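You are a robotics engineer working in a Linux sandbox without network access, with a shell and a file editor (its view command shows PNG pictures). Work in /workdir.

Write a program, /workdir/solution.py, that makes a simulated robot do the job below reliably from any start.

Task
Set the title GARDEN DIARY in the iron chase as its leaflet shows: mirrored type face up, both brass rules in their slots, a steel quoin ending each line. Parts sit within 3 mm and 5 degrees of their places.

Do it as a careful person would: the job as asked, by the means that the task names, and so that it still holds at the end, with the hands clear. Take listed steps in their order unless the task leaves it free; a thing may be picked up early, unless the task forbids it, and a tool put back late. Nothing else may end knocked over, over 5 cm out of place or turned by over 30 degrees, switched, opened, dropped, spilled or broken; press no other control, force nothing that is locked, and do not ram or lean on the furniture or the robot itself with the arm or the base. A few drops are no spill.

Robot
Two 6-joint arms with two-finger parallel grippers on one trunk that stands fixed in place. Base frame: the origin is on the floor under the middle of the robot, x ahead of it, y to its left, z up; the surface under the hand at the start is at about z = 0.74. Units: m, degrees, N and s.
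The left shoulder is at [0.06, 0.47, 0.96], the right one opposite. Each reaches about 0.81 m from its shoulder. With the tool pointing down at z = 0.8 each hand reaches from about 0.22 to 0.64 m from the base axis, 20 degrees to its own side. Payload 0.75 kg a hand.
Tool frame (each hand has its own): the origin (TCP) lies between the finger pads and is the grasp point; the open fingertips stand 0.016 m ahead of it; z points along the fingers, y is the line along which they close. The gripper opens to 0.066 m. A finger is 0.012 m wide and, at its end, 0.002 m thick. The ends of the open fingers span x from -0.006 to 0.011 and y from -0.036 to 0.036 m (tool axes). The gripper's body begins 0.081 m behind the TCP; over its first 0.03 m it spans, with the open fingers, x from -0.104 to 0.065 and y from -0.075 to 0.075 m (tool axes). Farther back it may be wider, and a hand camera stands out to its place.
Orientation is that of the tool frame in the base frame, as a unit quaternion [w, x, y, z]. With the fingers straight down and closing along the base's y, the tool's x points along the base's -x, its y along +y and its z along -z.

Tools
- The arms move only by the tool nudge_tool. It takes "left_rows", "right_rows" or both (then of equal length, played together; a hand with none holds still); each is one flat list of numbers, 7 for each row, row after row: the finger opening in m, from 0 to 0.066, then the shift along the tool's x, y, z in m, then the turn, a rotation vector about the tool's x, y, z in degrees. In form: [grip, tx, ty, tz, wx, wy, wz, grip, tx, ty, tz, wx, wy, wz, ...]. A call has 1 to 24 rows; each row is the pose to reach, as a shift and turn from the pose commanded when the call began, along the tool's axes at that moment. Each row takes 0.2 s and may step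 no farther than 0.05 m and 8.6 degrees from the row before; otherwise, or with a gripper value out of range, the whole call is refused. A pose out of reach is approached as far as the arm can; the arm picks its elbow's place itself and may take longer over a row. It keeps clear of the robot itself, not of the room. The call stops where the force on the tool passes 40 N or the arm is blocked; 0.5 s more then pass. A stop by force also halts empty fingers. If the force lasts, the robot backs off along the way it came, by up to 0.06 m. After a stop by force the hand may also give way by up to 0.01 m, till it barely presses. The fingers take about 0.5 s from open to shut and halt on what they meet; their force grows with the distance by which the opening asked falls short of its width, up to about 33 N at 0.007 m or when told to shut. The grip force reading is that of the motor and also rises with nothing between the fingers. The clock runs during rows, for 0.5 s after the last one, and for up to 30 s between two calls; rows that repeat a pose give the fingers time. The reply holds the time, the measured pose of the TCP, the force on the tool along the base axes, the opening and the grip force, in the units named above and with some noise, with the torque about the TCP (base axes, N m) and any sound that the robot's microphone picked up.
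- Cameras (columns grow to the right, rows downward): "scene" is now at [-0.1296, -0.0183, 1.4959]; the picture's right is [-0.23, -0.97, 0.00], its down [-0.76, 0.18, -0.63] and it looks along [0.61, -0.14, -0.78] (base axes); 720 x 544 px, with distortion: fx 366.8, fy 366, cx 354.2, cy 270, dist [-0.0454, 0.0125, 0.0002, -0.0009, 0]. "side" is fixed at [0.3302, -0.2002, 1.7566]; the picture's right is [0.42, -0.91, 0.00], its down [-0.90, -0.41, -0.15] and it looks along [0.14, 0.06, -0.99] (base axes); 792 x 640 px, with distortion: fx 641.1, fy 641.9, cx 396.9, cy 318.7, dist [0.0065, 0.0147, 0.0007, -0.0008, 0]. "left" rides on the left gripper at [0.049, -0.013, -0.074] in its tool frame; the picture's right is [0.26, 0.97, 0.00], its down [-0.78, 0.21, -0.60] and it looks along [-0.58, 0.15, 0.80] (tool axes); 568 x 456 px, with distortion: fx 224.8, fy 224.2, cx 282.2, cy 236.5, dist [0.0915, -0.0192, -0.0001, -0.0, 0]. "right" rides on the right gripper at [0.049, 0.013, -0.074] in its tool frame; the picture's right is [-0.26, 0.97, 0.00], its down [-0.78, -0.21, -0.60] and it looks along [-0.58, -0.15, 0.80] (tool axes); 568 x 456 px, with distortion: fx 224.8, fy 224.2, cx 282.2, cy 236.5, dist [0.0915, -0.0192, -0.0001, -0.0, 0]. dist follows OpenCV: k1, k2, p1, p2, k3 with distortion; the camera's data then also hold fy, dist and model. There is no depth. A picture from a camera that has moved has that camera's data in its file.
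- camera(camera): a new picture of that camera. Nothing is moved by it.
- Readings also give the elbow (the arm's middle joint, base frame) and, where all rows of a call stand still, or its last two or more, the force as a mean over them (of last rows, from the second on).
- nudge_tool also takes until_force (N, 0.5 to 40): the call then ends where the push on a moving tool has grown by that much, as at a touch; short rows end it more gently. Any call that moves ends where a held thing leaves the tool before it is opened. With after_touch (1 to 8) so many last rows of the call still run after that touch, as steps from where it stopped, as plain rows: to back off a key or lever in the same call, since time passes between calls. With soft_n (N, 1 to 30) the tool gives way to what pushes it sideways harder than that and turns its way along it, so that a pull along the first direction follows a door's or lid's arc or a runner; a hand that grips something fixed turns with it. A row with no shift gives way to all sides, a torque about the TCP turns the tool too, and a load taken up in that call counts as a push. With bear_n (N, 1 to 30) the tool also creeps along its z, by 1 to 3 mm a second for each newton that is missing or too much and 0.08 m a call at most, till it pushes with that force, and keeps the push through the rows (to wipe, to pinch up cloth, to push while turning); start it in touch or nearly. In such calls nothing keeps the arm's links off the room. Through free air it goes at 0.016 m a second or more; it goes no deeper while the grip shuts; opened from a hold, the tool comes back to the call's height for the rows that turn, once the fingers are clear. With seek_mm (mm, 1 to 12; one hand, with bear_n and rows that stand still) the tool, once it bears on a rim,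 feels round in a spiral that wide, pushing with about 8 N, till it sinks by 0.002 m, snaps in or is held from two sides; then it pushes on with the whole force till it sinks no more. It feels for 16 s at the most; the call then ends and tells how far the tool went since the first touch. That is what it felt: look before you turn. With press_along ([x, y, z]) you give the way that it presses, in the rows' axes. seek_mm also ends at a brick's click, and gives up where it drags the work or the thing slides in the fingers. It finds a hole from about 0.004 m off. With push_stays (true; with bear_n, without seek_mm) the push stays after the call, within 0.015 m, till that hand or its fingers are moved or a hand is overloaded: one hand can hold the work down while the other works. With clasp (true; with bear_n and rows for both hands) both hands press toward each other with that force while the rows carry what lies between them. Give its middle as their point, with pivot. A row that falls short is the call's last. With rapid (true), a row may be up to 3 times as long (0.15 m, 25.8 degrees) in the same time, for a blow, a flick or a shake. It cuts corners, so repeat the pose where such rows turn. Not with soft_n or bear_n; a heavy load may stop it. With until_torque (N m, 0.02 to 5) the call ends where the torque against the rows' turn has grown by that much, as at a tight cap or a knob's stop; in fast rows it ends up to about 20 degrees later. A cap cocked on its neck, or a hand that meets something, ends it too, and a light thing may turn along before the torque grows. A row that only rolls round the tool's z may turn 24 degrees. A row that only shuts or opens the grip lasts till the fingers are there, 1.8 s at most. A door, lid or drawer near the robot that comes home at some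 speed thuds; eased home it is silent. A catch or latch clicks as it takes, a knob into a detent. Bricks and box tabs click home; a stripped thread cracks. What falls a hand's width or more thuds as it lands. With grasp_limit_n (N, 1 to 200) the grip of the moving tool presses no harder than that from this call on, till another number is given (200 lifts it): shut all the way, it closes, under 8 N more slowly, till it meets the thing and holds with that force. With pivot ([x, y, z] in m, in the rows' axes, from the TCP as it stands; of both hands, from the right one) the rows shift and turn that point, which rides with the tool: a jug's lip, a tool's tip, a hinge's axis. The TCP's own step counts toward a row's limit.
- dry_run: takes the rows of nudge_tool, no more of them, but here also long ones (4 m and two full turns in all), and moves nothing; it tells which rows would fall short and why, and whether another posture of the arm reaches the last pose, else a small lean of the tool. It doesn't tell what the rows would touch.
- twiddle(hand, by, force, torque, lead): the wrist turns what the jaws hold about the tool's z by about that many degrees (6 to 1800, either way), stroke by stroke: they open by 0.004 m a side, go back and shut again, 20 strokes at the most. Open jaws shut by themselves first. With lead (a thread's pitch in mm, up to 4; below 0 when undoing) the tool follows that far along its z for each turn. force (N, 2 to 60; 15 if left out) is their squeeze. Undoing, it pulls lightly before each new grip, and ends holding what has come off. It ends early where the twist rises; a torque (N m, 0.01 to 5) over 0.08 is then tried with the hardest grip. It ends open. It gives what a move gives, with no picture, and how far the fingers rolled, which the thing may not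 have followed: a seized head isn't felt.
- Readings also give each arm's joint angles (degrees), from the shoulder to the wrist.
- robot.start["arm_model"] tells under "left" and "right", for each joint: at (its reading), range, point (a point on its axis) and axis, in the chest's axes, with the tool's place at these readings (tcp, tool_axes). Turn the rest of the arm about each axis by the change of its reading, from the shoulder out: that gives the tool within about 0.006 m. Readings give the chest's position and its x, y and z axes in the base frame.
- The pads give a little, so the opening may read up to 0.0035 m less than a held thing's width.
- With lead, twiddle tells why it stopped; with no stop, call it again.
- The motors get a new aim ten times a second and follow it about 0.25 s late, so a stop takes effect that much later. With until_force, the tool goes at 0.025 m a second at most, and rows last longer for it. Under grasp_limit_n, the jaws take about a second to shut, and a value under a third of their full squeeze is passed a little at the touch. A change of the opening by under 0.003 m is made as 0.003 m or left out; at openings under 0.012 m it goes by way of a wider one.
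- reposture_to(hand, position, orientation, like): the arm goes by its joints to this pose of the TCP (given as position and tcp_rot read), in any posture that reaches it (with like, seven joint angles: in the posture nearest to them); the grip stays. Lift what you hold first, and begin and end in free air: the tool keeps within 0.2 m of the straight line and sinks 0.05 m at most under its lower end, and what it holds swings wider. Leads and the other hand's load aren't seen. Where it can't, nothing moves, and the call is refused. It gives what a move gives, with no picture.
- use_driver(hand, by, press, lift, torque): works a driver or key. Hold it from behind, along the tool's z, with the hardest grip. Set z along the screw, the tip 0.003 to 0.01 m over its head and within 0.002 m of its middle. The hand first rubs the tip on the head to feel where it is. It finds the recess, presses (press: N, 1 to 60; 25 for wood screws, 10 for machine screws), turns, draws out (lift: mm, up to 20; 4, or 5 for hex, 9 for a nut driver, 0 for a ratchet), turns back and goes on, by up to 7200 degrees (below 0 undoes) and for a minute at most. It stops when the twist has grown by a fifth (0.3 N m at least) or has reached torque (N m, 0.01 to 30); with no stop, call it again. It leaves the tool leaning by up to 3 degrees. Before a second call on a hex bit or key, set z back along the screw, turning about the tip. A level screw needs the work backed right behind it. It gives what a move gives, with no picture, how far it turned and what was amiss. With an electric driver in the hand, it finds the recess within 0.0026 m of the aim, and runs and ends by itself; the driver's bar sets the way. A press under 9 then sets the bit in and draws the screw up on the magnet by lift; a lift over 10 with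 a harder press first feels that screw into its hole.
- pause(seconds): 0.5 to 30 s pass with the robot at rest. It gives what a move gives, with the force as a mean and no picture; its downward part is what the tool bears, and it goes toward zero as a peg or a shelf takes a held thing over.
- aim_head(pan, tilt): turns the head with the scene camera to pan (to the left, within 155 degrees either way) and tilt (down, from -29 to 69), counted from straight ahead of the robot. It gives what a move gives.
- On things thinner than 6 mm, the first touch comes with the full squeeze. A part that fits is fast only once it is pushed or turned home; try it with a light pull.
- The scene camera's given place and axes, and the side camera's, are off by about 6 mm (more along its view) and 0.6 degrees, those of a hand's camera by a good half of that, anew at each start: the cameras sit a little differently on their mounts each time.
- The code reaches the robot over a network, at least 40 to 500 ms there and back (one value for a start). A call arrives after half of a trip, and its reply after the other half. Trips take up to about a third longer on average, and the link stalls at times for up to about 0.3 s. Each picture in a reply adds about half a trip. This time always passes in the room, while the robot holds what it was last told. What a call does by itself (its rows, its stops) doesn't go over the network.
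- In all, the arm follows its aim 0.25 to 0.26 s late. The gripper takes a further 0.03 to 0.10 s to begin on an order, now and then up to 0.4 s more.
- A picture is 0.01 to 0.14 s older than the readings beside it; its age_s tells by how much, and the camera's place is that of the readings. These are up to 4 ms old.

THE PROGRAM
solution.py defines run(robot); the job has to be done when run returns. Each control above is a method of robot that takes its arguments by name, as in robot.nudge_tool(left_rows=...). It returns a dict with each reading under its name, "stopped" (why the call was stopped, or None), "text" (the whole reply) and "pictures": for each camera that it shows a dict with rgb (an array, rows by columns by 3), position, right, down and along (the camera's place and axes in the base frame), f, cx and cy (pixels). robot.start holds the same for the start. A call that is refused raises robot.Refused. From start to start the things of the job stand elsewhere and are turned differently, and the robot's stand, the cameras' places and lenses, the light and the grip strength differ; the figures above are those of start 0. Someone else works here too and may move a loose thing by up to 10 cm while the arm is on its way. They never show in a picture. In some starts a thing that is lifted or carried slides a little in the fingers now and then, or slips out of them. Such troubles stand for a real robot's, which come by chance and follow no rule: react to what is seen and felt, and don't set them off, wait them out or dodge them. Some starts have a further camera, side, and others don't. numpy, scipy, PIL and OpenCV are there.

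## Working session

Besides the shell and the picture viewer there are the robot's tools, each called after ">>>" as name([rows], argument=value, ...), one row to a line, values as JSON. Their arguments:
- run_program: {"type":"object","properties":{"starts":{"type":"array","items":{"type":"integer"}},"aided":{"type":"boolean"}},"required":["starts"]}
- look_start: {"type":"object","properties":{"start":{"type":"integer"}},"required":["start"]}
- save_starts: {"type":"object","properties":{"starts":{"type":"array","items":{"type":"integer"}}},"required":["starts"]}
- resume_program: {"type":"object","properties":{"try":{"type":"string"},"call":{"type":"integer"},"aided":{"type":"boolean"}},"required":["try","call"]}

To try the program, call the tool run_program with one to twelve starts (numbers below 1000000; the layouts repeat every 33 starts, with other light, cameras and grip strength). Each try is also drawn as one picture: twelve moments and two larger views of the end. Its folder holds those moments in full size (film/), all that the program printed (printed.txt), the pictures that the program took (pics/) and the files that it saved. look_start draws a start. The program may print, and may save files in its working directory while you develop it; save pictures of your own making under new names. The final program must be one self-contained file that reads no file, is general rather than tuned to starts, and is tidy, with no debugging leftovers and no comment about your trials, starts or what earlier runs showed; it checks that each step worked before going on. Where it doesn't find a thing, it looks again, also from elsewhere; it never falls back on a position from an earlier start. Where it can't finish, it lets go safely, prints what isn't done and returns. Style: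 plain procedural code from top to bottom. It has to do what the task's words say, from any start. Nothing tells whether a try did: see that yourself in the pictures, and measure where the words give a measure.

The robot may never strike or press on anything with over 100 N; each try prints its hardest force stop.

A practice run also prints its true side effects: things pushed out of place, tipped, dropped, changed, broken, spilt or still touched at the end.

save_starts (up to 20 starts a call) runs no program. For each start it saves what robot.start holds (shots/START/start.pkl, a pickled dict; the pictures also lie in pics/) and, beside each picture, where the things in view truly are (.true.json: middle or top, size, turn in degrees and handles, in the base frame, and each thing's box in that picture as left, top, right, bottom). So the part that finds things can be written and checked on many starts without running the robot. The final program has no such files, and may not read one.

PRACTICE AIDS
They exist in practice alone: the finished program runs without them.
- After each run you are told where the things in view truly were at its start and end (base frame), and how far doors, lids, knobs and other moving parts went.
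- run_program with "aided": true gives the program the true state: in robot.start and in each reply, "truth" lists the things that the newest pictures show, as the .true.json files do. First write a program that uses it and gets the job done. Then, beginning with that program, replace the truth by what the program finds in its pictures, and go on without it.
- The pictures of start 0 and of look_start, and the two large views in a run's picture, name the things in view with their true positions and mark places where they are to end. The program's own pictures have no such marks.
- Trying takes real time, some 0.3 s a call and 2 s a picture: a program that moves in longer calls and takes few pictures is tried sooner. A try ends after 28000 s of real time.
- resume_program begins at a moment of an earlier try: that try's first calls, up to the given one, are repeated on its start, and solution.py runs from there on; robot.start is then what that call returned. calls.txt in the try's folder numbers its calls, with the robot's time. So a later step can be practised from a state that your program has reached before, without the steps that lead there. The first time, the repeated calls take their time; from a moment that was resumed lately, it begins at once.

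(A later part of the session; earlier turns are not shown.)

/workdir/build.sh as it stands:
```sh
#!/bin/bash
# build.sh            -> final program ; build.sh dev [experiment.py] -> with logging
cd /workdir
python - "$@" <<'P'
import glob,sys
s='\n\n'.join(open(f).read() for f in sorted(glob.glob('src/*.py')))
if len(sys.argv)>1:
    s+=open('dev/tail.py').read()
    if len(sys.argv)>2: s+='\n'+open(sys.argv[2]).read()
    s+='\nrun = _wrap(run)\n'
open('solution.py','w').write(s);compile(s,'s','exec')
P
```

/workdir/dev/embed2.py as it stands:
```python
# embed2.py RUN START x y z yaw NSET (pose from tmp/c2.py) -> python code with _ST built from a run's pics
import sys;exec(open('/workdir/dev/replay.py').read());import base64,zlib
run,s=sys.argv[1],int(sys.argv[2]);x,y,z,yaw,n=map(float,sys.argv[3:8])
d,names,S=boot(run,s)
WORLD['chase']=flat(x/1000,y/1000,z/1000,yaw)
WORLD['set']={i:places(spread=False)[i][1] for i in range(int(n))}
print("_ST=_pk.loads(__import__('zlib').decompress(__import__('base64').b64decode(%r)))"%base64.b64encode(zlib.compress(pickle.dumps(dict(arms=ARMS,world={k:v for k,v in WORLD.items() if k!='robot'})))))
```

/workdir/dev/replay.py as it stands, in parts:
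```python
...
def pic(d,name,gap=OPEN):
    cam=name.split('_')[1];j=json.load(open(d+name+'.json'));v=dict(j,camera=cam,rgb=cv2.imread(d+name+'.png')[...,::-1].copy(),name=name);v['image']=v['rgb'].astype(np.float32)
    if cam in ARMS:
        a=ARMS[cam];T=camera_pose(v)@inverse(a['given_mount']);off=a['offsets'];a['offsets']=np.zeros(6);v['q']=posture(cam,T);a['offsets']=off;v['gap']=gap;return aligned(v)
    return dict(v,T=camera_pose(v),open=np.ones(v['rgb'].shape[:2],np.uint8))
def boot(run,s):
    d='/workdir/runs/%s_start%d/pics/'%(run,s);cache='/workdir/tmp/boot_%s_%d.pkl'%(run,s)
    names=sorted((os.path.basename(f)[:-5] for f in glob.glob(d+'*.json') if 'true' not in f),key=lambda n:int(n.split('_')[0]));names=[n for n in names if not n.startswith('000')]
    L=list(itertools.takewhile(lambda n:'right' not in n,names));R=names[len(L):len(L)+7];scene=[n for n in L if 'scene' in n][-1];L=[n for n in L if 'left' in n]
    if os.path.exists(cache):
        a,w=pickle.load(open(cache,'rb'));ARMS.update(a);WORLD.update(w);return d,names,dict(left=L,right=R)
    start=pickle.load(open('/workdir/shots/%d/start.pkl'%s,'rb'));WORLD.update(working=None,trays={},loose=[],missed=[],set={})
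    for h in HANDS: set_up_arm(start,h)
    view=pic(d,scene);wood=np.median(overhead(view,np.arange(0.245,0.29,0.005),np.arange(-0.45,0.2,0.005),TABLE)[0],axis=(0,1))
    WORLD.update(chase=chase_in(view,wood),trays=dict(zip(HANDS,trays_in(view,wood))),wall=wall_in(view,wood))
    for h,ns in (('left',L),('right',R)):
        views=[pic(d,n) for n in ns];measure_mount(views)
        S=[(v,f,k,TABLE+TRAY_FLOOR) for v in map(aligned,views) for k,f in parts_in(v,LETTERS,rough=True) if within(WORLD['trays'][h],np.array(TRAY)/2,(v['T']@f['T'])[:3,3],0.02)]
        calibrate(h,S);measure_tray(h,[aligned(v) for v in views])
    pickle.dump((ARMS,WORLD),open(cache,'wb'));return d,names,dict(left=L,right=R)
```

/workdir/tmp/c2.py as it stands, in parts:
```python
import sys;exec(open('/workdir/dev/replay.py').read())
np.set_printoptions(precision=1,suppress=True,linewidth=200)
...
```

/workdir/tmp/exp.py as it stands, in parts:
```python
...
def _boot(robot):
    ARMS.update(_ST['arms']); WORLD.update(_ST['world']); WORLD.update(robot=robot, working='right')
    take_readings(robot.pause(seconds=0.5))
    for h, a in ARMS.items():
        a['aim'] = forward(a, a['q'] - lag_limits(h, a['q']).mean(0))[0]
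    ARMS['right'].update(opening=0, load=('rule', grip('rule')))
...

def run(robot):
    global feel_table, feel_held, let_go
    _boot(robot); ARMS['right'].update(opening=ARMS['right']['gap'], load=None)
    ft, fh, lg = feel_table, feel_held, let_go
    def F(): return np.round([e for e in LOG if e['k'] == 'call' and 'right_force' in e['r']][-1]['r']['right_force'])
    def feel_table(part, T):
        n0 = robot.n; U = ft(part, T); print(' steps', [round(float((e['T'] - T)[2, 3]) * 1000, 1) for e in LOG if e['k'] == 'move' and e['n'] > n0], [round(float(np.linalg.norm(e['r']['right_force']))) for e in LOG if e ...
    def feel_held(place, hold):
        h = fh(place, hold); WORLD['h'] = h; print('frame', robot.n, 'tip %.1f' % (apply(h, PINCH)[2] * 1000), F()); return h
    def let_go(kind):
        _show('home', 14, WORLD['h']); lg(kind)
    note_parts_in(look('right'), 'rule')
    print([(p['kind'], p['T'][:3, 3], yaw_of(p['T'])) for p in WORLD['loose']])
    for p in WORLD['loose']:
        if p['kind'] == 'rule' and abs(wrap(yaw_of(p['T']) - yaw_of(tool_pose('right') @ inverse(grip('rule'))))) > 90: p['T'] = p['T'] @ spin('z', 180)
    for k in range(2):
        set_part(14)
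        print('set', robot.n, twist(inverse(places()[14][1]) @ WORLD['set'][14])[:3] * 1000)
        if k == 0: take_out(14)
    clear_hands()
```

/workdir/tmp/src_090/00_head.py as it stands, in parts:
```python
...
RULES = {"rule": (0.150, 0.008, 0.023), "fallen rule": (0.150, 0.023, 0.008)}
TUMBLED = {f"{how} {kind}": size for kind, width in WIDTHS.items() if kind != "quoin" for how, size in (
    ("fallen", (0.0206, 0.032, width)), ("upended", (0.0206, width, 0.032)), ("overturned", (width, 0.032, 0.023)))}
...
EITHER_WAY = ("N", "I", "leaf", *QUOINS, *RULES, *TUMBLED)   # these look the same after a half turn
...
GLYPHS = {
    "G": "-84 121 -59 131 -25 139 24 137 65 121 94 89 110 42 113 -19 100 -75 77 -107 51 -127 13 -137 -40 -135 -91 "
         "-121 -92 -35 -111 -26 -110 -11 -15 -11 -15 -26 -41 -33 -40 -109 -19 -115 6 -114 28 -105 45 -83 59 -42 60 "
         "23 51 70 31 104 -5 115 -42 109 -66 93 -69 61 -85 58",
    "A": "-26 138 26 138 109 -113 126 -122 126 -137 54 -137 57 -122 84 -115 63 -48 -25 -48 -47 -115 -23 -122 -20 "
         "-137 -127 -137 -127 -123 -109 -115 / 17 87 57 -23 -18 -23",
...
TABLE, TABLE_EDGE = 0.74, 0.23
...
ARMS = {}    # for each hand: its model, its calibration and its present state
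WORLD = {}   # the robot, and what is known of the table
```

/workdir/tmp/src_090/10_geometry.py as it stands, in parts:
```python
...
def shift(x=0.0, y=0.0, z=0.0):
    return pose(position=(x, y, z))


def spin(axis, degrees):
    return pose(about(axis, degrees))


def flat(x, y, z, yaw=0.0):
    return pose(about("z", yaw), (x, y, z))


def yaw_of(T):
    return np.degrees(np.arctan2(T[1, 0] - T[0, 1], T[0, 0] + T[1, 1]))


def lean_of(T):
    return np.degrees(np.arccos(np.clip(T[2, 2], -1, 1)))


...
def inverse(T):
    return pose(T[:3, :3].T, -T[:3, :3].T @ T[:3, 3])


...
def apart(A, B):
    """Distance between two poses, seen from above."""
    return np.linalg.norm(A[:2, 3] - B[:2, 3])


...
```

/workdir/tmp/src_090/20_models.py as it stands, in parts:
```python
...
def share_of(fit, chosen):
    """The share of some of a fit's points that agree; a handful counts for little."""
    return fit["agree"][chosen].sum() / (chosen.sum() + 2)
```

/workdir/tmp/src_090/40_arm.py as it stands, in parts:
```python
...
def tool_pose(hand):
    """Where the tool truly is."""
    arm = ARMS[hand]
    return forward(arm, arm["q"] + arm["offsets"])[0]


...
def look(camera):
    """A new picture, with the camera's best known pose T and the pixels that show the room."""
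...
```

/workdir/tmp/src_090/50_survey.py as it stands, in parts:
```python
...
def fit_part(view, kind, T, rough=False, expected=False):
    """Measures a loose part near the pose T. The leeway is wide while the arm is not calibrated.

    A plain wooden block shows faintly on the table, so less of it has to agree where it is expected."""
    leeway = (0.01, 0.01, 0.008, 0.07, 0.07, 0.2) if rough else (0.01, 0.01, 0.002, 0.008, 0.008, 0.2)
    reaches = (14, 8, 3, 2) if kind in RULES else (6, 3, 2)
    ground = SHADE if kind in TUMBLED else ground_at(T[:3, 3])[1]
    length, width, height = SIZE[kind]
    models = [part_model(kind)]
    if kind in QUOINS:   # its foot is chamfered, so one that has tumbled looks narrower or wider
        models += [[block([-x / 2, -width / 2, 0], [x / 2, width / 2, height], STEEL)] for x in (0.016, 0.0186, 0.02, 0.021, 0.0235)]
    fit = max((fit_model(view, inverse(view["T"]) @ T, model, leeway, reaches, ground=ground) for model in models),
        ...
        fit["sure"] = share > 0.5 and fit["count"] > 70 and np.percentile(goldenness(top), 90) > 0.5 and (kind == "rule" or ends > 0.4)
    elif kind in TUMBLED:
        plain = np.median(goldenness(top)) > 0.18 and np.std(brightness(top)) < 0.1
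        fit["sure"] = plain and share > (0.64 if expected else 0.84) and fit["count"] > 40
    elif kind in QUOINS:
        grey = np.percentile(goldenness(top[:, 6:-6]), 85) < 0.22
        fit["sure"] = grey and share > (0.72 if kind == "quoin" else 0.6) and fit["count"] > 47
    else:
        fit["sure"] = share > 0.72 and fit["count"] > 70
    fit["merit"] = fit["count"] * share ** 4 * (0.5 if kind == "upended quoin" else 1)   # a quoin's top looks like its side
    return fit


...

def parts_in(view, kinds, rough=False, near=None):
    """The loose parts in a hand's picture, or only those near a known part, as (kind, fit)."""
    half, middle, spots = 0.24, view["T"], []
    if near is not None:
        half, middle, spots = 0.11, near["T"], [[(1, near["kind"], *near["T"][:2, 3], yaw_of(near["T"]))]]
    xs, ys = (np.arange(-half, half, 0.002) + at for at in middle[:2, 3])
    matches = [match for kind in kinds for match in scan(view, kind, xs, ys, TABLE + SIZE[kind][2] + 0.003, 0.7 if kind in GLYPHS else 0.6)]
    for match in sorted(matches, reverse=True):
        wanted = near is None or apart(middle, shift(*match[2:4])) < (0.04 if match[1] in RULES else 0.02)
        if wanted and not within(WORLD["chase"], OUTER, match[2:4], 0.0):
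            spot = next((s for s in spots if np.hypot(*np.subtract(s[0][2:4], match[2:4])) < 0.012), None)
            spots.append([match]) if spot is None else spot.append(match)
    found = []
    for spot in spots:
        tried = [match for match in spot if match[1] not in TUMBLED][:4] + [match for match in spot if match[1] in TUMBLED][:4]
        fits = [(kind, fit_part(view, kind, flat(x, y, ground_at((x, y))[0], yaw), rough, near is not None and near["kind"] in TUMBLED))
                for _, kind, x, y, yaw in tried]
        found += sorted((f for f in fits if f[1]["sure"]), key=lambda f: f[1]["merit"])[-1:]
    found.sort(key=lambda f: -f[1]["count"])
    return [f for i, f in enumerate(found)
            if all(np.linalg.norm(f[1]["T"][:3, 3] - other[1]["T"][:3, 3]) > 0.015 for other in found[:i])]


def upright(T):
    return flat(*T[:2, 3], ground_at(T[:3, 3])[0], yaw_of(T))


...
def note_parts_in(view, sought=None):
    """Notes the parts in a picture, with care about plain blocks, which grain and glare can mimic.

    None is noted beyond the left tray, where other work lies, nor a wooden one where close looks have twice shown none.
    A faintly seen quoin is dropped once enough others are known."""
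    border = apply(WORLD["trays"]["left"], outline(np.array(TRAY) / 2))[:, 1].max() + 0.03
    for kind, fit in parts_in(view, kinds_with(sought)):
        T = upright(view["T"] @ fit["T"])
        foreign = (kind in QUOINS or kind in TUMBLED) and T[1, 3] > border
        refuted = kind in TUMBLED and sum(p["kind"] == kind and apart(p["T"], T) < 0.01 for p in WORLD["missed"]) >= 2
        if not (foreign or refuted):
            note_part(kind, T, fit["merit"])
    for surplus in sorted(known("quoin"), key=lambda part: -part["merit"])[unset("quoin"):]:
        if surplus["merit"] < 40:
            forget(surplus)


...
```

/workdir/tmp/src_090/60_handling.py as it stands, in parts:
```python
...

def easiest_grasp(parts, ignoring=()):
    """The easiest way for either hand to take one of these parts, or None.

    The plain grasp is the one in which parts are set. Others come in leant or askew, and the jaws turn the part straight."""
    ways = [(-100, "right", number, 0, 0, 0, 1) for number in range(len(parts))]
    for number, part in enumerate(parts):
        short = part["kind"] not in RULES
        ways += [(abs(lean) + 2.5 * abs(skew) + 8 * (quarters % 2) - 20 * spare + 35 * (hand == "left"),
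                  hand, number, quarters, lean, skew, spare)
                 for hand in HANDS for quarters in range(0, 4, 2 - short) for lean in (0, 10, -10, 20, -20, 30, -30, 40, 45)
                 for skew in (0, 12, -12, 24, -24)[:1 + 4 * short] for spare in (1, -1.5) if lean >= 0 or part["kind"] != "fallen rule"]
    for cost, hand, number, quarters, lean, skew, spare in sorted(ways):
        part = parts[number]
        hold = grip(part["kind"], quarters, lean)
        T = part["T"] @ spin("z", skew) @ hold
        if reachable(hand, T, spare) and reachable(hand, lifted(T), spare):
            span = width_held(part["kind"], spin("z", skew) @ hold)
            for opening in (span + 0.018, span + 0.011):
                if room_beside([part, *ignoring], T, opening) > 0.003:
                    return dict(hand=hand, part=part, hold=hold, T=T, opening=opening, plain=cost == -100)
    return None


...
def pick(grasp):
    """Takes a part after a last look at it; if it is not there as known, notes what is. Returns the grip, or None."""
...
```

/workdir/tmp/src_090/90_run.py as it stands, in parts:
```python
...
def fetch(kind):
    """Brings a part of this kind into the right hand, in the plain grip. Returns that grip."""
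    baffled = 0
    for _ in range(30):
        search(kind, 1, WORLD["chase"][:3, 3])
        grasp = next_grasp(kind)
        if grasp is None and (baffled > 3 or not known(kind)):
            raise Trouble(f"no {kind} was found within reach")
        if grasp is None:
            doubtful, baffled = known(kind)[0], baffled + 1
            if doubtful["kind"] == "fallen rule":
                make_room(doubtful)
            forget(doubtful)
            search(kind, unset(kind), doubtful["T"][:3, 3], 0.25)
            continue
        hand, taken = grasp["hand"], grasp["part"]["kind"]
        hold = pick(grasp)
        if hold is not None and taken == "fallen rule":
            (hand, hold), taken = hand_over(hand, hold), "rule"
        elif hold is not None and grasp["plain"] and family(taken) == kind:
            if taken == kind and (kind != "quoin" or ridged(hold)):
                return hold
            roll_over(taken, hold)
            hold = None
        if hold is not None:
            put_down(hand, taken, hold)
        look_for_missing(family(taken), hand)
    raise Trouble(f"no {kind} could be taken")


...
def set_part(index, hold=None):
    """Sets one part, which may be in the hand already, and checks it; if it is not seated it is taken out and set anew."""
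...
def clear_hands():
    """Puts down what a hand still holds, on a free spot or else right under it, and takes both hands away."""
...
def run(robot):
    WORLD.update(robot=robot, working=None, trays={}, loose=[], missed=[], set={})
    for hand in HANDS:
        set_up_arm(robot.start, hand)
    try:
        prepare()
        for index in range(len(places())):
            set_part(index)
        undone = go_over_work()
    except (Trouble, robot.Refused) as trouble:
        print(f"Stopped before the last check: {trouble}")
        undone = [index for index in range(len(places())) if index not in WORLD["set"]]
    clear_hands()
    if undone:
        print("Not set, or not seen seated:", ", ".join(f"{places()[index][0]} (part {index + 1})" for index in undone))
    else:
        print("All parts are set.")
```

View /workdir/tmp/a.png

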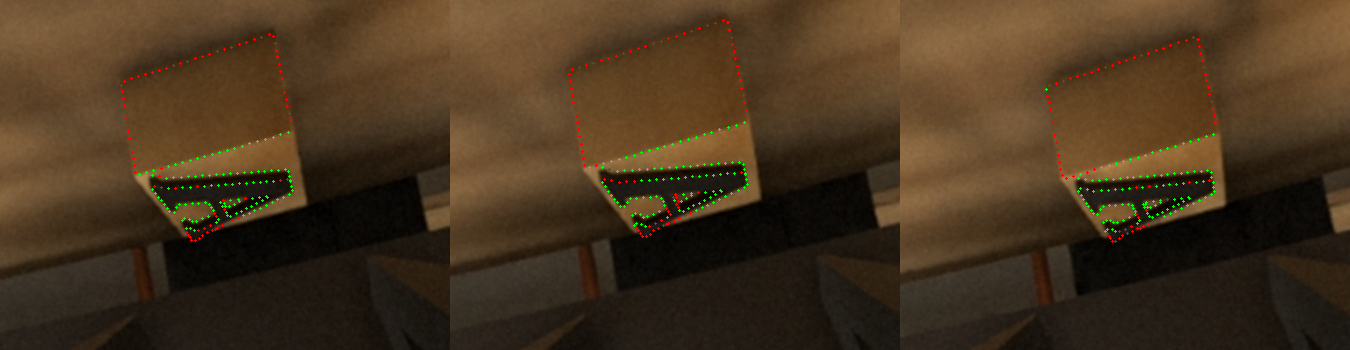

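```bash
cd /workdir && export OPENBLAS_NUM_THREADS=1 && python - <<'E'
p='src/60_handling.py';s=open(p).read()
a=s.index('def easiest_grasp');b=s.index('        part = parts[number]')
s=s[:a]+'''def easiest_grasp(parts, ignoring=()):
    """The easiest way for either hand to take one of these parts, or None.

    The plain grasp is the one in which parts are set. Others come in leant or askew, and the jaws turn the part straight.
    A side from which a hand has just failed counts as harder."""
    ways = []
    for number, part in enumerate(parts):
        short = part["kind"] not in RULES
        failed = [(grasp["hand"], grasp["quarters"]) for grasp in WORLD["failed"] if apart(grasp["part"]["T"], part["T"]) < 0.02]
        ways += [(50 * failed.count(("right", 0)) - 100, True, "right", number, 0, 0, 0, 1)]
        ways += [(50 * failed.count((hand, quarters)) + abs(lean) + 2.5 * abs(skew) + 8 * (quarters % 2) - 20 * spare
                  + 35 * (hand == "left"), False, hand, number, quarters, lean, skew, spare)
                 for hand in HANDS for quarters in range(0, 4, 2 - short) for lean in (0, 10, -10, 20, -20, 30, -30, 40, 45)
                 for skew in (0, 12, -12, 24, -24)[:1 + 4 * short] for spare in (1, -1.5) if lean >= 0 or part["kind"] != "fallen rule"]
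    for _, plain, hand, number, quarters, lean, skew, spare in sorted(ways):
'''+s[b:]
s=s.replace('opening=opening, plain=cost == -100)','opening=opening, quarters=quarters, plain=plain)')
open(p,'w').write(s)
p='src/90_run.py';s=open(p).read()
s=s.replace('''        hold = pick(grasp)
''','''        hold = pick(grasp)
        WORLD["failed"] = WORLD["failed"] + [grasp] if hold is None else []
''').replace('missed=[], set={})','missed=[], failed=[], set={})')
open(p,'w').write(s)
p='dev/replay.py';s=open(p).read()
s=s.replace("ARMS.update(a);WORLD.update(w);return","ARMS.update(a);WORLD.update(w,failed=[]);return").replace("missed=[],set","missed=[],failed=[],set");open(p,'w').write(s)
E
grep -n "pick(\|easiest_grasp(" src/*.py | cut -c1-150; sed -n '213,231p' src/50_survey.py; grep camera runs/090_start542/calls.txt | awk '{print $1}' | tr '\n' ' ' | cut -c150-300; python tmp/c2.py 090 542 441 -183 -179 255 280
```

```text
src/60_handling.py:53:def easiest_grasp(parts, ignoring=()):
src/60_handling.py:104:def pick(grasp):
src/90_run.py:6:    grasp = easiest_grasp(parts)
src/90_run.py:11:        grasp = easiest_grasp(parts, [other]) and easiest_grasp([other])
src/90_run.py:33:        hold = pick(grasp)
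def match_arms(left_views):
    """Corrects the shoulders' zeros, which one arm cannot tell alone, so that both arms see a letter in one place."""
    letters = [(kind, (view["T"] @ fit["T"])[:3, 3]) for view in map(aligned, left_views) for kind, fit in parts_in(view, LETTERS)]
    for _, point in sorted(letters, key=lambda letter: from_shoulder("right", letter[1])[0])[:12:4]:
        T = viewpoint("right", point + [0, 0, 0.023], from_shoulder("right", point)[1])
        if T is None or not travel("right", T, OPEN):
            continue
        view = look("right")
        seen = [(kind, (view["T"] @ fit["T"])[:3, 3]) for kind, fit in parts_in(view, LETTERS)]
        pairs = [(a, b) for kind, a in letters for other, b in seen if kind == other and np.linalg.norm(a - b) < 0.04]
        if pairs:
            middle = np.mean(pairs, axis=(0, 1))
            swings = [np.cross(ARMS[hand]["axes"][0], middle - ARMS[hand]["points"][0])[:2] for hand in HANDS]
            angles = np.linalg.solve(np.transpose(swings), np.median([a - b for a, b in pairs], axis=0)[:2])
            ARMS["right"]["offsets"][0] += angles[0]
            ARMS["left"]["offsets"][0] -= angles[1]
            return


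 221 225 233 241 245 258 260 262 264 268 272 274 278 282 284 288 292 294 298 302 304 308 312 314 318 322 324 328 332 334 338 342 344 348 352 354 358 36
256_right tool [ 47.5 -13.2  73. ] q [  42.   31.   95.    4.   55. -134.] | 80 0.34 [ 452.5 -184.8  742.2] 179.3 0.3
269_right tool [ 19.6 -12.8  70.9] q [  37.   32.   94.   12.   50. -145.] | 80 0.27 [ 452.4 -184.9  742.5] 179.2 0.4
278_right tool [ 28.  -13.5  74.3] q [  40.   33.   90.    6.   58. -138.] | 83 0.32 [ 452.9 -184.6  742.3] 179.3 0.3
```

```bash
cd /workdir && export OPENBLAS_NUM_THREADS=1 && python dev/embed2.py 090 542 452.6 -184.8 742.3 179.3 9 > tmp/st542.py; python - <<'E'
s=open('/workdir/tmp/step_body.py').read();s=s[:s.index('def run(')]
s+='''
def run(robot):
    global pick
    _boot(robot); ARMS['right'].update(opening=ARMS['right']['gap'], load=None); ARMS['left']['opening'] = ARMS['left']['gap']
    a, b = np.array([.1993, .0029, .74]), np.array([.2153, -.0043, .74])
    swings = [np.cross(ARMS[hand]["axes"][0], a - ARMS[hand]["points"][0])[:2] for hand in HANDS]
    angle = (a - b)[:2] @ swings[0] / (swings[0] @ swings[0]) * 0.5
    before = tool_pose('right'); ARMS["right"]["offsets"][0] += angle; WORLD['chase'] = tool_pose('right') @ inverse(before) @ WORLD['chase']
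    pk = pick
    def pick(g):
        h = pk(g); print('pick', robot.n, g['hand'], g['quarters'], g['plain'], round(180 - lean_of(g['T'])), g['part']['T'][:3, 3] * 1000, h is not None); return h
    note_parts_in(look('right'), 'A')
    try: set_part(9)
    except Trouble as t: print(t)
    clear_hands()
'''
open('/workdir/tmp/a_body.py','w').write(s)
E
cat tmp/st542.py tmp/a_body.py > tmp/exp.py && ./build.sh dev tmp/exp.py
```

```text
(no output)
```

>>> resume_program(try="090_start542", call=257)

```text
start 542: the program ran to its end; ended at 655 s after 38 calls; force stops 0; side effects: none; picture: runs/092_start542/film.png
truly, at the start (base frame, m): iron chase middle [0.533, -0.137, 0.748], turned -177.0 degrees; letter g type middle [0.515, 0.102, 0.756], turned -99.0 degrees; letter a type middle [0.521, -0.358, 0.756], turned -113.0 degrees; letter r type middle [0.579, 0.042, 0.756], turned -101.0 degrees; letter d type middle [0.57, -0.43, 0.756], turned -102.0 degrees; letter e type middle [0.452, 0.161, 0.756], turned -91.0 degrees; letter n type middle [0.44, -0.389, 0.756], turned -109.0 degrees; leaf ornament middle [0.424, -0.441, 0.756], turned -114.0 degrees; letter d type middle [0.443, 0.054, 0.756], turned -95.0 degrees; letter i type middle [0.586, -0.378, 0.756], turned -103.0 degrees; letter a type middle [0.52, 0.156, 0.756], turned -93.0 degrees; letter r type middle [0.489, -0.461, 0.756], turned -109.0 degrees; letter y type middle [0.448, 0.108, 0.756], turned -95.0 degrees; leaf ornament middle [0.505, -0.41, 0.756], turned -109.0 degrees; brass rule middle [0.495, -0.516, 0.756], turned -17.0 degrees; steel quoin middle [0.511, 0.048, 0.755], turned -99.0 degrees
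truly, at the end (base frame, m): iron chase middle [0.441, -0.183, 0.748], turned -179.0 degrees; letter g type middle [0.371, -0.212, 0.758], turned -179.0 degrees; letter a type middle [0.397, -0.211, 0.758], turned -179.0 degrees; letter r type middle [0.579, 0.042, 0.756], turned -101.0 degrees; letter d type middle [0.443, -0.211, 0.758], turned -179.0 degrees; letter e type middle [0.463, -0.21, 0.758], turned -179.0 degrees; letter n type middle [0.487, -0.209, 0.758], turned -179.0 degrees; leaf ornament middle [0.367, -0.157, 0.758], turned -179.0 degrees; letter d type middle [0.387, -0.157, 0.758], turned -179.0 degrees; letter i type middle [0.405, -0.156, 0.758], turned -179.0 degrees; letter a type middle [0.425, -0.156, 0.758], turned -178.0 degrees; letter r type middle [0.421, -0.211, 0.758], turned -179.0 degrees; letter y type middle [0.448, 0.108, 0.756], turned -95.0 degrees; leaf ornament middle [0.505, -0.41, 0.756], turned -109.0 degrees; brass rule middle [0.495, -0.516, 0.756], turned -17.0 degrees; steel quoin middle [0.511, 0.048, 0.755], turned -99.0 degrees
pick 9 right 0 False 20 [207.29  -1.78 740.  ] True
pick 19 right 0 True 0 [ 305.95 -104.01  740.  ] True
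calls 38 pics 8 real 64 cpu 4
```

```bash
cd /workdir && export OPENBLAS_NUM_THREADS=1 && cat > tmp/c7.py <<'E'
import sys;exec(open('/workdir/dev/replay.py').read())
d,names,S=boot('090',542);WORLD['chase']=flat(.441,-.183,TABLE,-179)
for x in (0.2,0.207,0.215):
    part=dict(kind='A',T=flat(x,0,TABLE,179));WORLD['failed']=[]
    for k in range(8):
        g=easiest_grasp([part]);print((g['hand'][0],g['quarters'],round(180-lean_of(g['T']))),end=' ');WORLD['failed'].append(g)
    print()
E
python tmp/c7.py; sed -i "s/        h = pk(g); print/        h = None if g['quarters'] == 0 else pk(g); print/" tmp/a_body.py; cat tmp/st542.py tmp/a_body.py > tmp/exp.py && ./build.sh dev tmp/exp.py
```

```text
('r', 0, 45) ('l', 0, 45) ('r', 0, 45) ('l', 0, 45) ('r', 0, 45) ('l', 0, 45) ('r', 0, 45) ('l', 0, 45) 
('r', 0, 20) ('r', 2, 20) ('l', 0, 20) ('l', 2, 20) ('r', 0, 20) ('r', 2, 20) ('l', 0, 20) ('l', 2, 20) 
('r', 0, 0) ('r', 0, 0) ('r', 2, 10) ('r', 0, 0) ('l', 0, 0) ('l', 2, 10) ('r', 2, 10) ('r', 0, 0) 
```

>>> resume_program(try="090_start542", call=257)

```text
start 542: the program ran to its end; ended at 738 s after 99 calls; force stops 0; side effects: none; picture: runs/093_start542/film.png
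truly, at the start (base frame, m): iron chase middle [0.533, -0.137, 0.748], turned -177.0 degrees; letter g type middle [0.515, 0.102, 0.756], turned -99.0 degrees; letter a type middle [0.521, -0.358, 0.756], turned -113.0 degrees; letter r type middle [0.579, 0.042, 0.756], turned -101.0 degrees; letter d type middle [0.57, -0.43, 0.756], turned -102.0 degrees; letter e type middle [0.452, 0.161, 0.756], turned -91.0 degrees; letter n type middle [0.44, -0.389, 0.756], turned -109.0 degrees; leaf ornament middle [0.424, -0.441, 0.756], turned -114.0 degrees; letter d type middle [0.443, 0.054, 0.756], turned -95.0 degrees; letter i type middle [0.586, -0.378, 0.756], turned -103.0 degrees; letter a type middle [0.52, 0.156, 0.756], turned -93.0 degrees; letter r type middle [0.489, -0.461, 0.756], turned -109.0 degrees; letter y type middle [0.448, 0.108, 0.756], turned -95.0 degrees; leaf ornament middle [0.505, -0.41, 0.756], turned -109.0 degrees; brass rule middle [0.495, -0.516, 0.756], turned -17.0 degrees; steel quoin middle [0.511, 0.048, 0.755], turned -99.0 degrees
truly, at the end (base frame, m): iron chase middle [0.441, -0.183, 0.748], turned -179.0 degrees; letter g type middle [0.371, -0.212, 0.758], turned -179.0 degrees; letter a type middle [0.397, -0.211, 0.758], turned -179.0 degrees; letter r type middle [0.579, 0.042, 0.756], turned -101.0 degrees; letter d type middle [0.443, -0.211, 0.758], turned -179.0 degrees; letter e type middle [0.463, -0.21, 0.758], turned -179.0 degrees; letter n type middle [0.487, -0.209, 0.758], turned -179.0 degrees; leaf ornament middle [0.367, -0.157, 0.758], turned -179.0 degrees; letter d type middle [0.387, -0.157, 0.758], turned -179.0 degrees; letter i type middle [0.405, -0.156, 0.758], turned -179.0 degrees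; letter a type middle [0.361, -0.354, 0.752], turned 0.0 degrees; letter r type middle [0.421, -0.211, 0.758], turned -179.0 degrees; letter y type middle [0.448, 0.108, 0.756], turned -95.0 degrees; leaf ornament middle [0.505, -0.41, 0.756], turned -109.0 degrees; brass rule middle [0.495, -0.516, 0.756], turned -17.0 degrees; steel quoin middle [0.511, 0.048, 0.755], turned -99.0 degrees
pick 2 right 0 False 20 [206.96  -1.76 740.  ] False
pick 9 right 2 False 20 [206.96  -1.76 740.  ] True
pick 14 right 0 True 0 [ 364.1  -374.45  740.  ] False
pick 14 right 0 True 0 [ 364.1  -374.45  740.  ] False
pick 20 right 2 False 0 [ 364.1  -374.45  740.  ] True
pick 24 right 0 True 0 [ 365.52 -359.46  740.  ] False
pick 24 right 0 True 0 [ 365.52 -359.46  740.  ] False
pick 29 right 2 False 0 [ 365.52 -359.46  740.  ] True
pick 33 right 0 True 0 [ 364.83 -360.44  740.  ] False
pick 33 right 0 True 0 [ 364.83 -360.44  740.  ] False
pick 38 right 2 False 0 [ 364.83 -360.44  740.  ] True
pick 42 right 0 True 0 [ 365.37 -360.03  740.  ] False
pick 42 right 0 True 0 [ 365.37 -360.03  740.  ] False
pick 47 right 2 False 0 [ 365.37 -360.03  740.  ] True
pick 51 right 0 True 0 [ 364.88 -359.63  740.  ] False
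pick 51 right 0 True 0 [ 364.88 -359.63  740.  ] False
pick 56 right 2 False 0 [ 364.88 -359.63  740.  ] True
pick 60 right 0 True 0 [ 365.36 -360.8   740.  ] False
pick 60 right 0 True 0 [ 365.36 -360.8   740.  ] False
pick 65 right 2 False 0 [ 365.36 -360.8   740.  ] True
pick 69 right 0 True 0 [ 365.64 -360.08  740.  ] False
pick 69 right 0 True 0 [ 365.64 -360.08  740.  ] False
pick 74 right 2 False 0 [ 365.64 -360.08  740.  ] True
pick 78 right 0 True 0 [ 366.17 -359.96  740.  ] False
pick 78 right 0 True 0 [ 366.17 -359.96  740.  ] False
pick 83 right 2 False 0 [ 366.17 -359.96  740.  ] True
pick 87 right 0 True 0 [ 366.32 -360.77  740.  ] False
pick 87 right 0 True 0 [ 366.32 -360.77  740.  ] False
pick 92 right 2 False 0 [ 366.32 -360.77  740.  ] True
pick 96 right 0 True 0 [ 366.02 -360.45  740.  ] False
no A could be taken
calls 99 pics 11 real 116 cpu 13
```

```bash
cd /workdir && export OPENBLAS_NUM_THREADS=1 && cat > tmp/c8.py <<'E'
import sys;exec(open('/workdir/dev/replay.py').read())
run,s=sys.argv[1],int(sys.argv[2])
d,names,S=boot(run,s);WORLD['chase']=shift(5);W=[];Rr=[]
sh=lambda f:(f['share']+share_of(f,f['points'][:,2]>0.0218))/2
for n in [n for n in names if 'left' in n and n not in S['left']][:7]:
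    v=pic(d,n,0.05)
    F=sorted(parts_in(v,list(GLYPHS)),key=lambda f:np.linalg.norm(f[1]['T'][:3,3]))[:1]
    for k,f in F:
        T=upright(v['T']@f['T']);Rr.append(round(float(sh(f)),2))
        W+=[(round(float(sh(fit_part(v,o,T@spin('z',h)))),2),k+'>'+o+str(h)) for o in GLYPHS for h in (0,180) if o!=k or (h and k not in EITHER_WAY)]
print(s,'right',min(Rr),'wrong',sorted(W)[::-1][:5])
E
(for s in 484 487 490 493; do echo 079 $s; done; for s in 496 499 502 505; do echo 080 $s; done; echo 090 542) | xargs -P 2 -L 1 python tmp/c8.py 2>&1 | sort -n
```

```text
484 right 0.87 wrong [(0.58, 'E>D0'), (0.53, 'G>D180'), (0.47, 'Y>I0'), (0.46, 'R>Y180'), (0.46, 'E>R0')]
487 right 0.92 wrong [(0.56, 'R>E0'), (0.56, 'E>R0'), (0.51, 'E>D0'), (0.48, 'E>R180'), (0.47, 'Y>I0')]
490 right 0.86 wrong [(0.57, 'E>R0'), (0.53, 'E>D0'), (0.47, 'E>I0'), (0.45, 'Y>I0'), (0.45, 'E>R180')]
493 right 0.93 wrong [(0.6, 'E>R0'), (0.47, 'E>D0'), (0.44, 'E>R180'), (0.39, 'E>Y180'), (0.39, 'E>Y0')]
496 right 0.86 wrong [(0.56, 'E>R0'), (0.54, 'G>D180'), (0.54, 'D>E0'), (0.52, 'D>G180'), (0.5, 'E>D0')]
499 right 0.93 wrong [(0.55, 'E>R0'), (0.52, 'E>D0'), (0.49, 'R>I0'), (0.49, 'R>E0'), (0.48, 'R>I180')]
502 right 0.92 wrong [(0.58, 'E>R0'), (0.52, 'E>D0'), (0.46, 'R>Y180'), (0.46, 'E>R180'), (0.45, 'Y>I0')]
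505 right 0.88 wrong [(0.62, 'G>D180'), (0.61, 'E>D0'), (0.51, 'E>R0'), (0.48, 'E>R180'), (0.47, 'R>Y180')]
542 right 0.93 wrong [(0.57, 'E>R0'), (0.52, 'E>D0'), (0.47, 'E>R180'), (0.41, 'E>I0'), (0.41, 'E>G180')]
```

```bash
cd /workdir && export OPENBLAS_NUM_THREADS=1 && python - <<'E'
p='src/50_survey.py';s=open(p).read()
def rep(a,b):
    global s
    assert s.count(a)==1,a
    s=s.replace(a,b)
rep('''    A plain wooden block shows faintly on the table, so less of it has to agree where it is expected."""''',
    '''    Wood shows faintly on the table, above all in the shade, so less of a type has to agree where it is expected."""''')
rep('fit["sure"] = share > 0.72 and fit["count"] > 70','fit["sure"] = share > (0.55 if expected else 0.72) and fit["count"] > 70')
rep('''def parts_in(view, kinds, rough=False, near=None):
    """The loose parts in a hand's picture, or only those near a known part, as (kind, fit)."""
    half, middle, spots = 0.24, view["T"], []
''','''def times_missed(kind, T):
    return sum(part["kind"] == kind and apart(part["T"], T) < 0.01 for part in WORLD["missed"])


def parts_in(view, kinds, rough=False, near=None):
    """The loose parts in a hand's picture, or only those near a known part, as (kind, fit).

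    A known part is expected if it has tumbled, or if it has been found again where a close look had missed it."""
    half, middle, spots, expected = 0.24, view["T"], [], []
''')
rep('''yaw_of(near["T"]))]]
''','''yaw_of(near["T"]))]]
        expected = TUMBLED if near["kind"] in TUMBLED else [near["kind"]] if times_missed(near["kind"], middle) else []
''')
rep('rough, near is not None and near["kind"] in TUMBLED))','rough, kind in expected))')
rep('''sum(p["kind"] == kind and apart(p["T"], T) < 0.01 for p in WORLD["missed"]) >= 2''','times_missed(kind, T) >= 2')
open(p,'w').write(s)
p='tmp/a_body.py';s=open(p).read()
rep("h = None if g['quarters'] == 0 else pk(g)","h = pk(g)");rep(" * 0.5\n"," * 0.9\n");open(p,'w').write(s)
E
grep -n "fit_part(" src/*.py | cut -c1-170; cat tmp/st542.py tmp/a_body.py > tmp/exp.py && ./build.sh dev tmp/exp.py
```

```text
src/50_survey.py:63:def fit_part(view, kind, T, rough=False, expected=False):
src/50_survey.py:128:        fits = [(kind, fit_part(view, kind, flat(x, y, ground_at((x, y))[0], yaw), rough, kind in expected))
```

>>> resume_program(try="090_start542", call=257)

```text
start 542: the program ran to its end; ended at 669 s after 43 calls; force stops 0; side effects: none; picture: runs/094_start542/film.png
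truly, at the start (base frame, m): iron chase middle [0.533, -0.137, 0.748], turned -177.0 degrees; letter g type middle [0.515, 0.102, 0.756], turned -99.0 degrees; letter a type middle [0.521, -0.358, 0.756], turned -113.0 degrees; letter r type middle [0.579, 0.042, 0.756], turned -101.0 degrees; letter d type middle [0.57, -0.43, 0.756], turned -102.0 degrees; letter e type middle [0.452, 0.161, 0.756], turned -91.0 degrees; letter n type middle [0.44, -0.389, 0.756], turned -109.0 degrees; leaf ornament middle [0.424, -0.441, 0.756], turned -114.0 degrees; letter d type middle [0.443, 0.054, 0.756], turned -95.0 degrees; letter i type middle [0.586, -0.378, 0.756], turned -103.0 degrees; letter a type middle [0.52, 0.156, 0.756], turned -93.0 degrees; letter r type middle [0.489, -0.461, 0.756], turned -109.0 degrees; letter y type middle [0.448, 0.108, 0.756], turned -95.0 degrees; leaf ornament middle [0.505, -0.41, 0.756], turned -109.0 degrees; brass rule middle [0.495, -0.516, 0.756], turned -17.0 degrees; steel quoin middle [0.511, 0.048, 0.755], turned -99.0 degrees
truly, at the end (base frame, m): iron chase middle [0.441, -0.183, 0.748], turned -179.0 degrees; letter g type middle [0.371, -0.212, 0.758], turned -179.0 degrees; letter a type middle [0.397, -0.211, 0.758], turned -179.0 degrees; letter r type middle [0.579, 0.042, 0.756], turned -101.0 degrees; letter d type middle [0.443, -0.211, 0.758], turned -179.0 degrees; letter e type middle [0.463, -0.21, 0.758], turned -179.0 degrees; letter n type middle [0.487, -0.209, 0.758], turned -179.0 degrees; leaf ornament middle [0.367, -0.157, 0.758], turned -179.0 degrees; letter d type middle [0.387, -0.157, 0.758], turned -179.0 degrees; letter i type middle [0.405, -0.156, 0.758], turned -179.0 degrees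; letter a type middle [0.426, -0.156, 0.758], turned -179.0 degrees; letter r type middle [0.421, -0.211, 0.758], turned -179.0 degrees; letter y type middle [0.448, 0.108, 0.756], turned -95.0 degrees; leaf ornament middle [0.505, -0.41, 0.756], turned -109.0 degrees; brass rule middle [0.495, -0.516, 0.756], turned -17.0 degrees; steel quoin middle [0.511, 0.048, 0.755], turned -99.0 degrees
pick 6 right 0 False 45 [200.35   0.27 740.  ] False
pick 14 right 2 False 20 [202.89  -0.04 740.  ] True
pick 25 right 0 True 0 [ 365.7  -374.66  740.  ] True
calls 43 pics 10 real 68 cpu 6
```

```bash
cd /workdir && ./build.sh && cp solution.py tmp/final_095.py && rm -rf tmp/src_095 && cp -r src tmp/src_095 && wc -l solution.py; python -m pyflakes solution.py 2>&1 | head; awk 'length>150' solution.py | wc -l
```

```text
1888 solution.py
python3.13: No module named pyflakes
0
```

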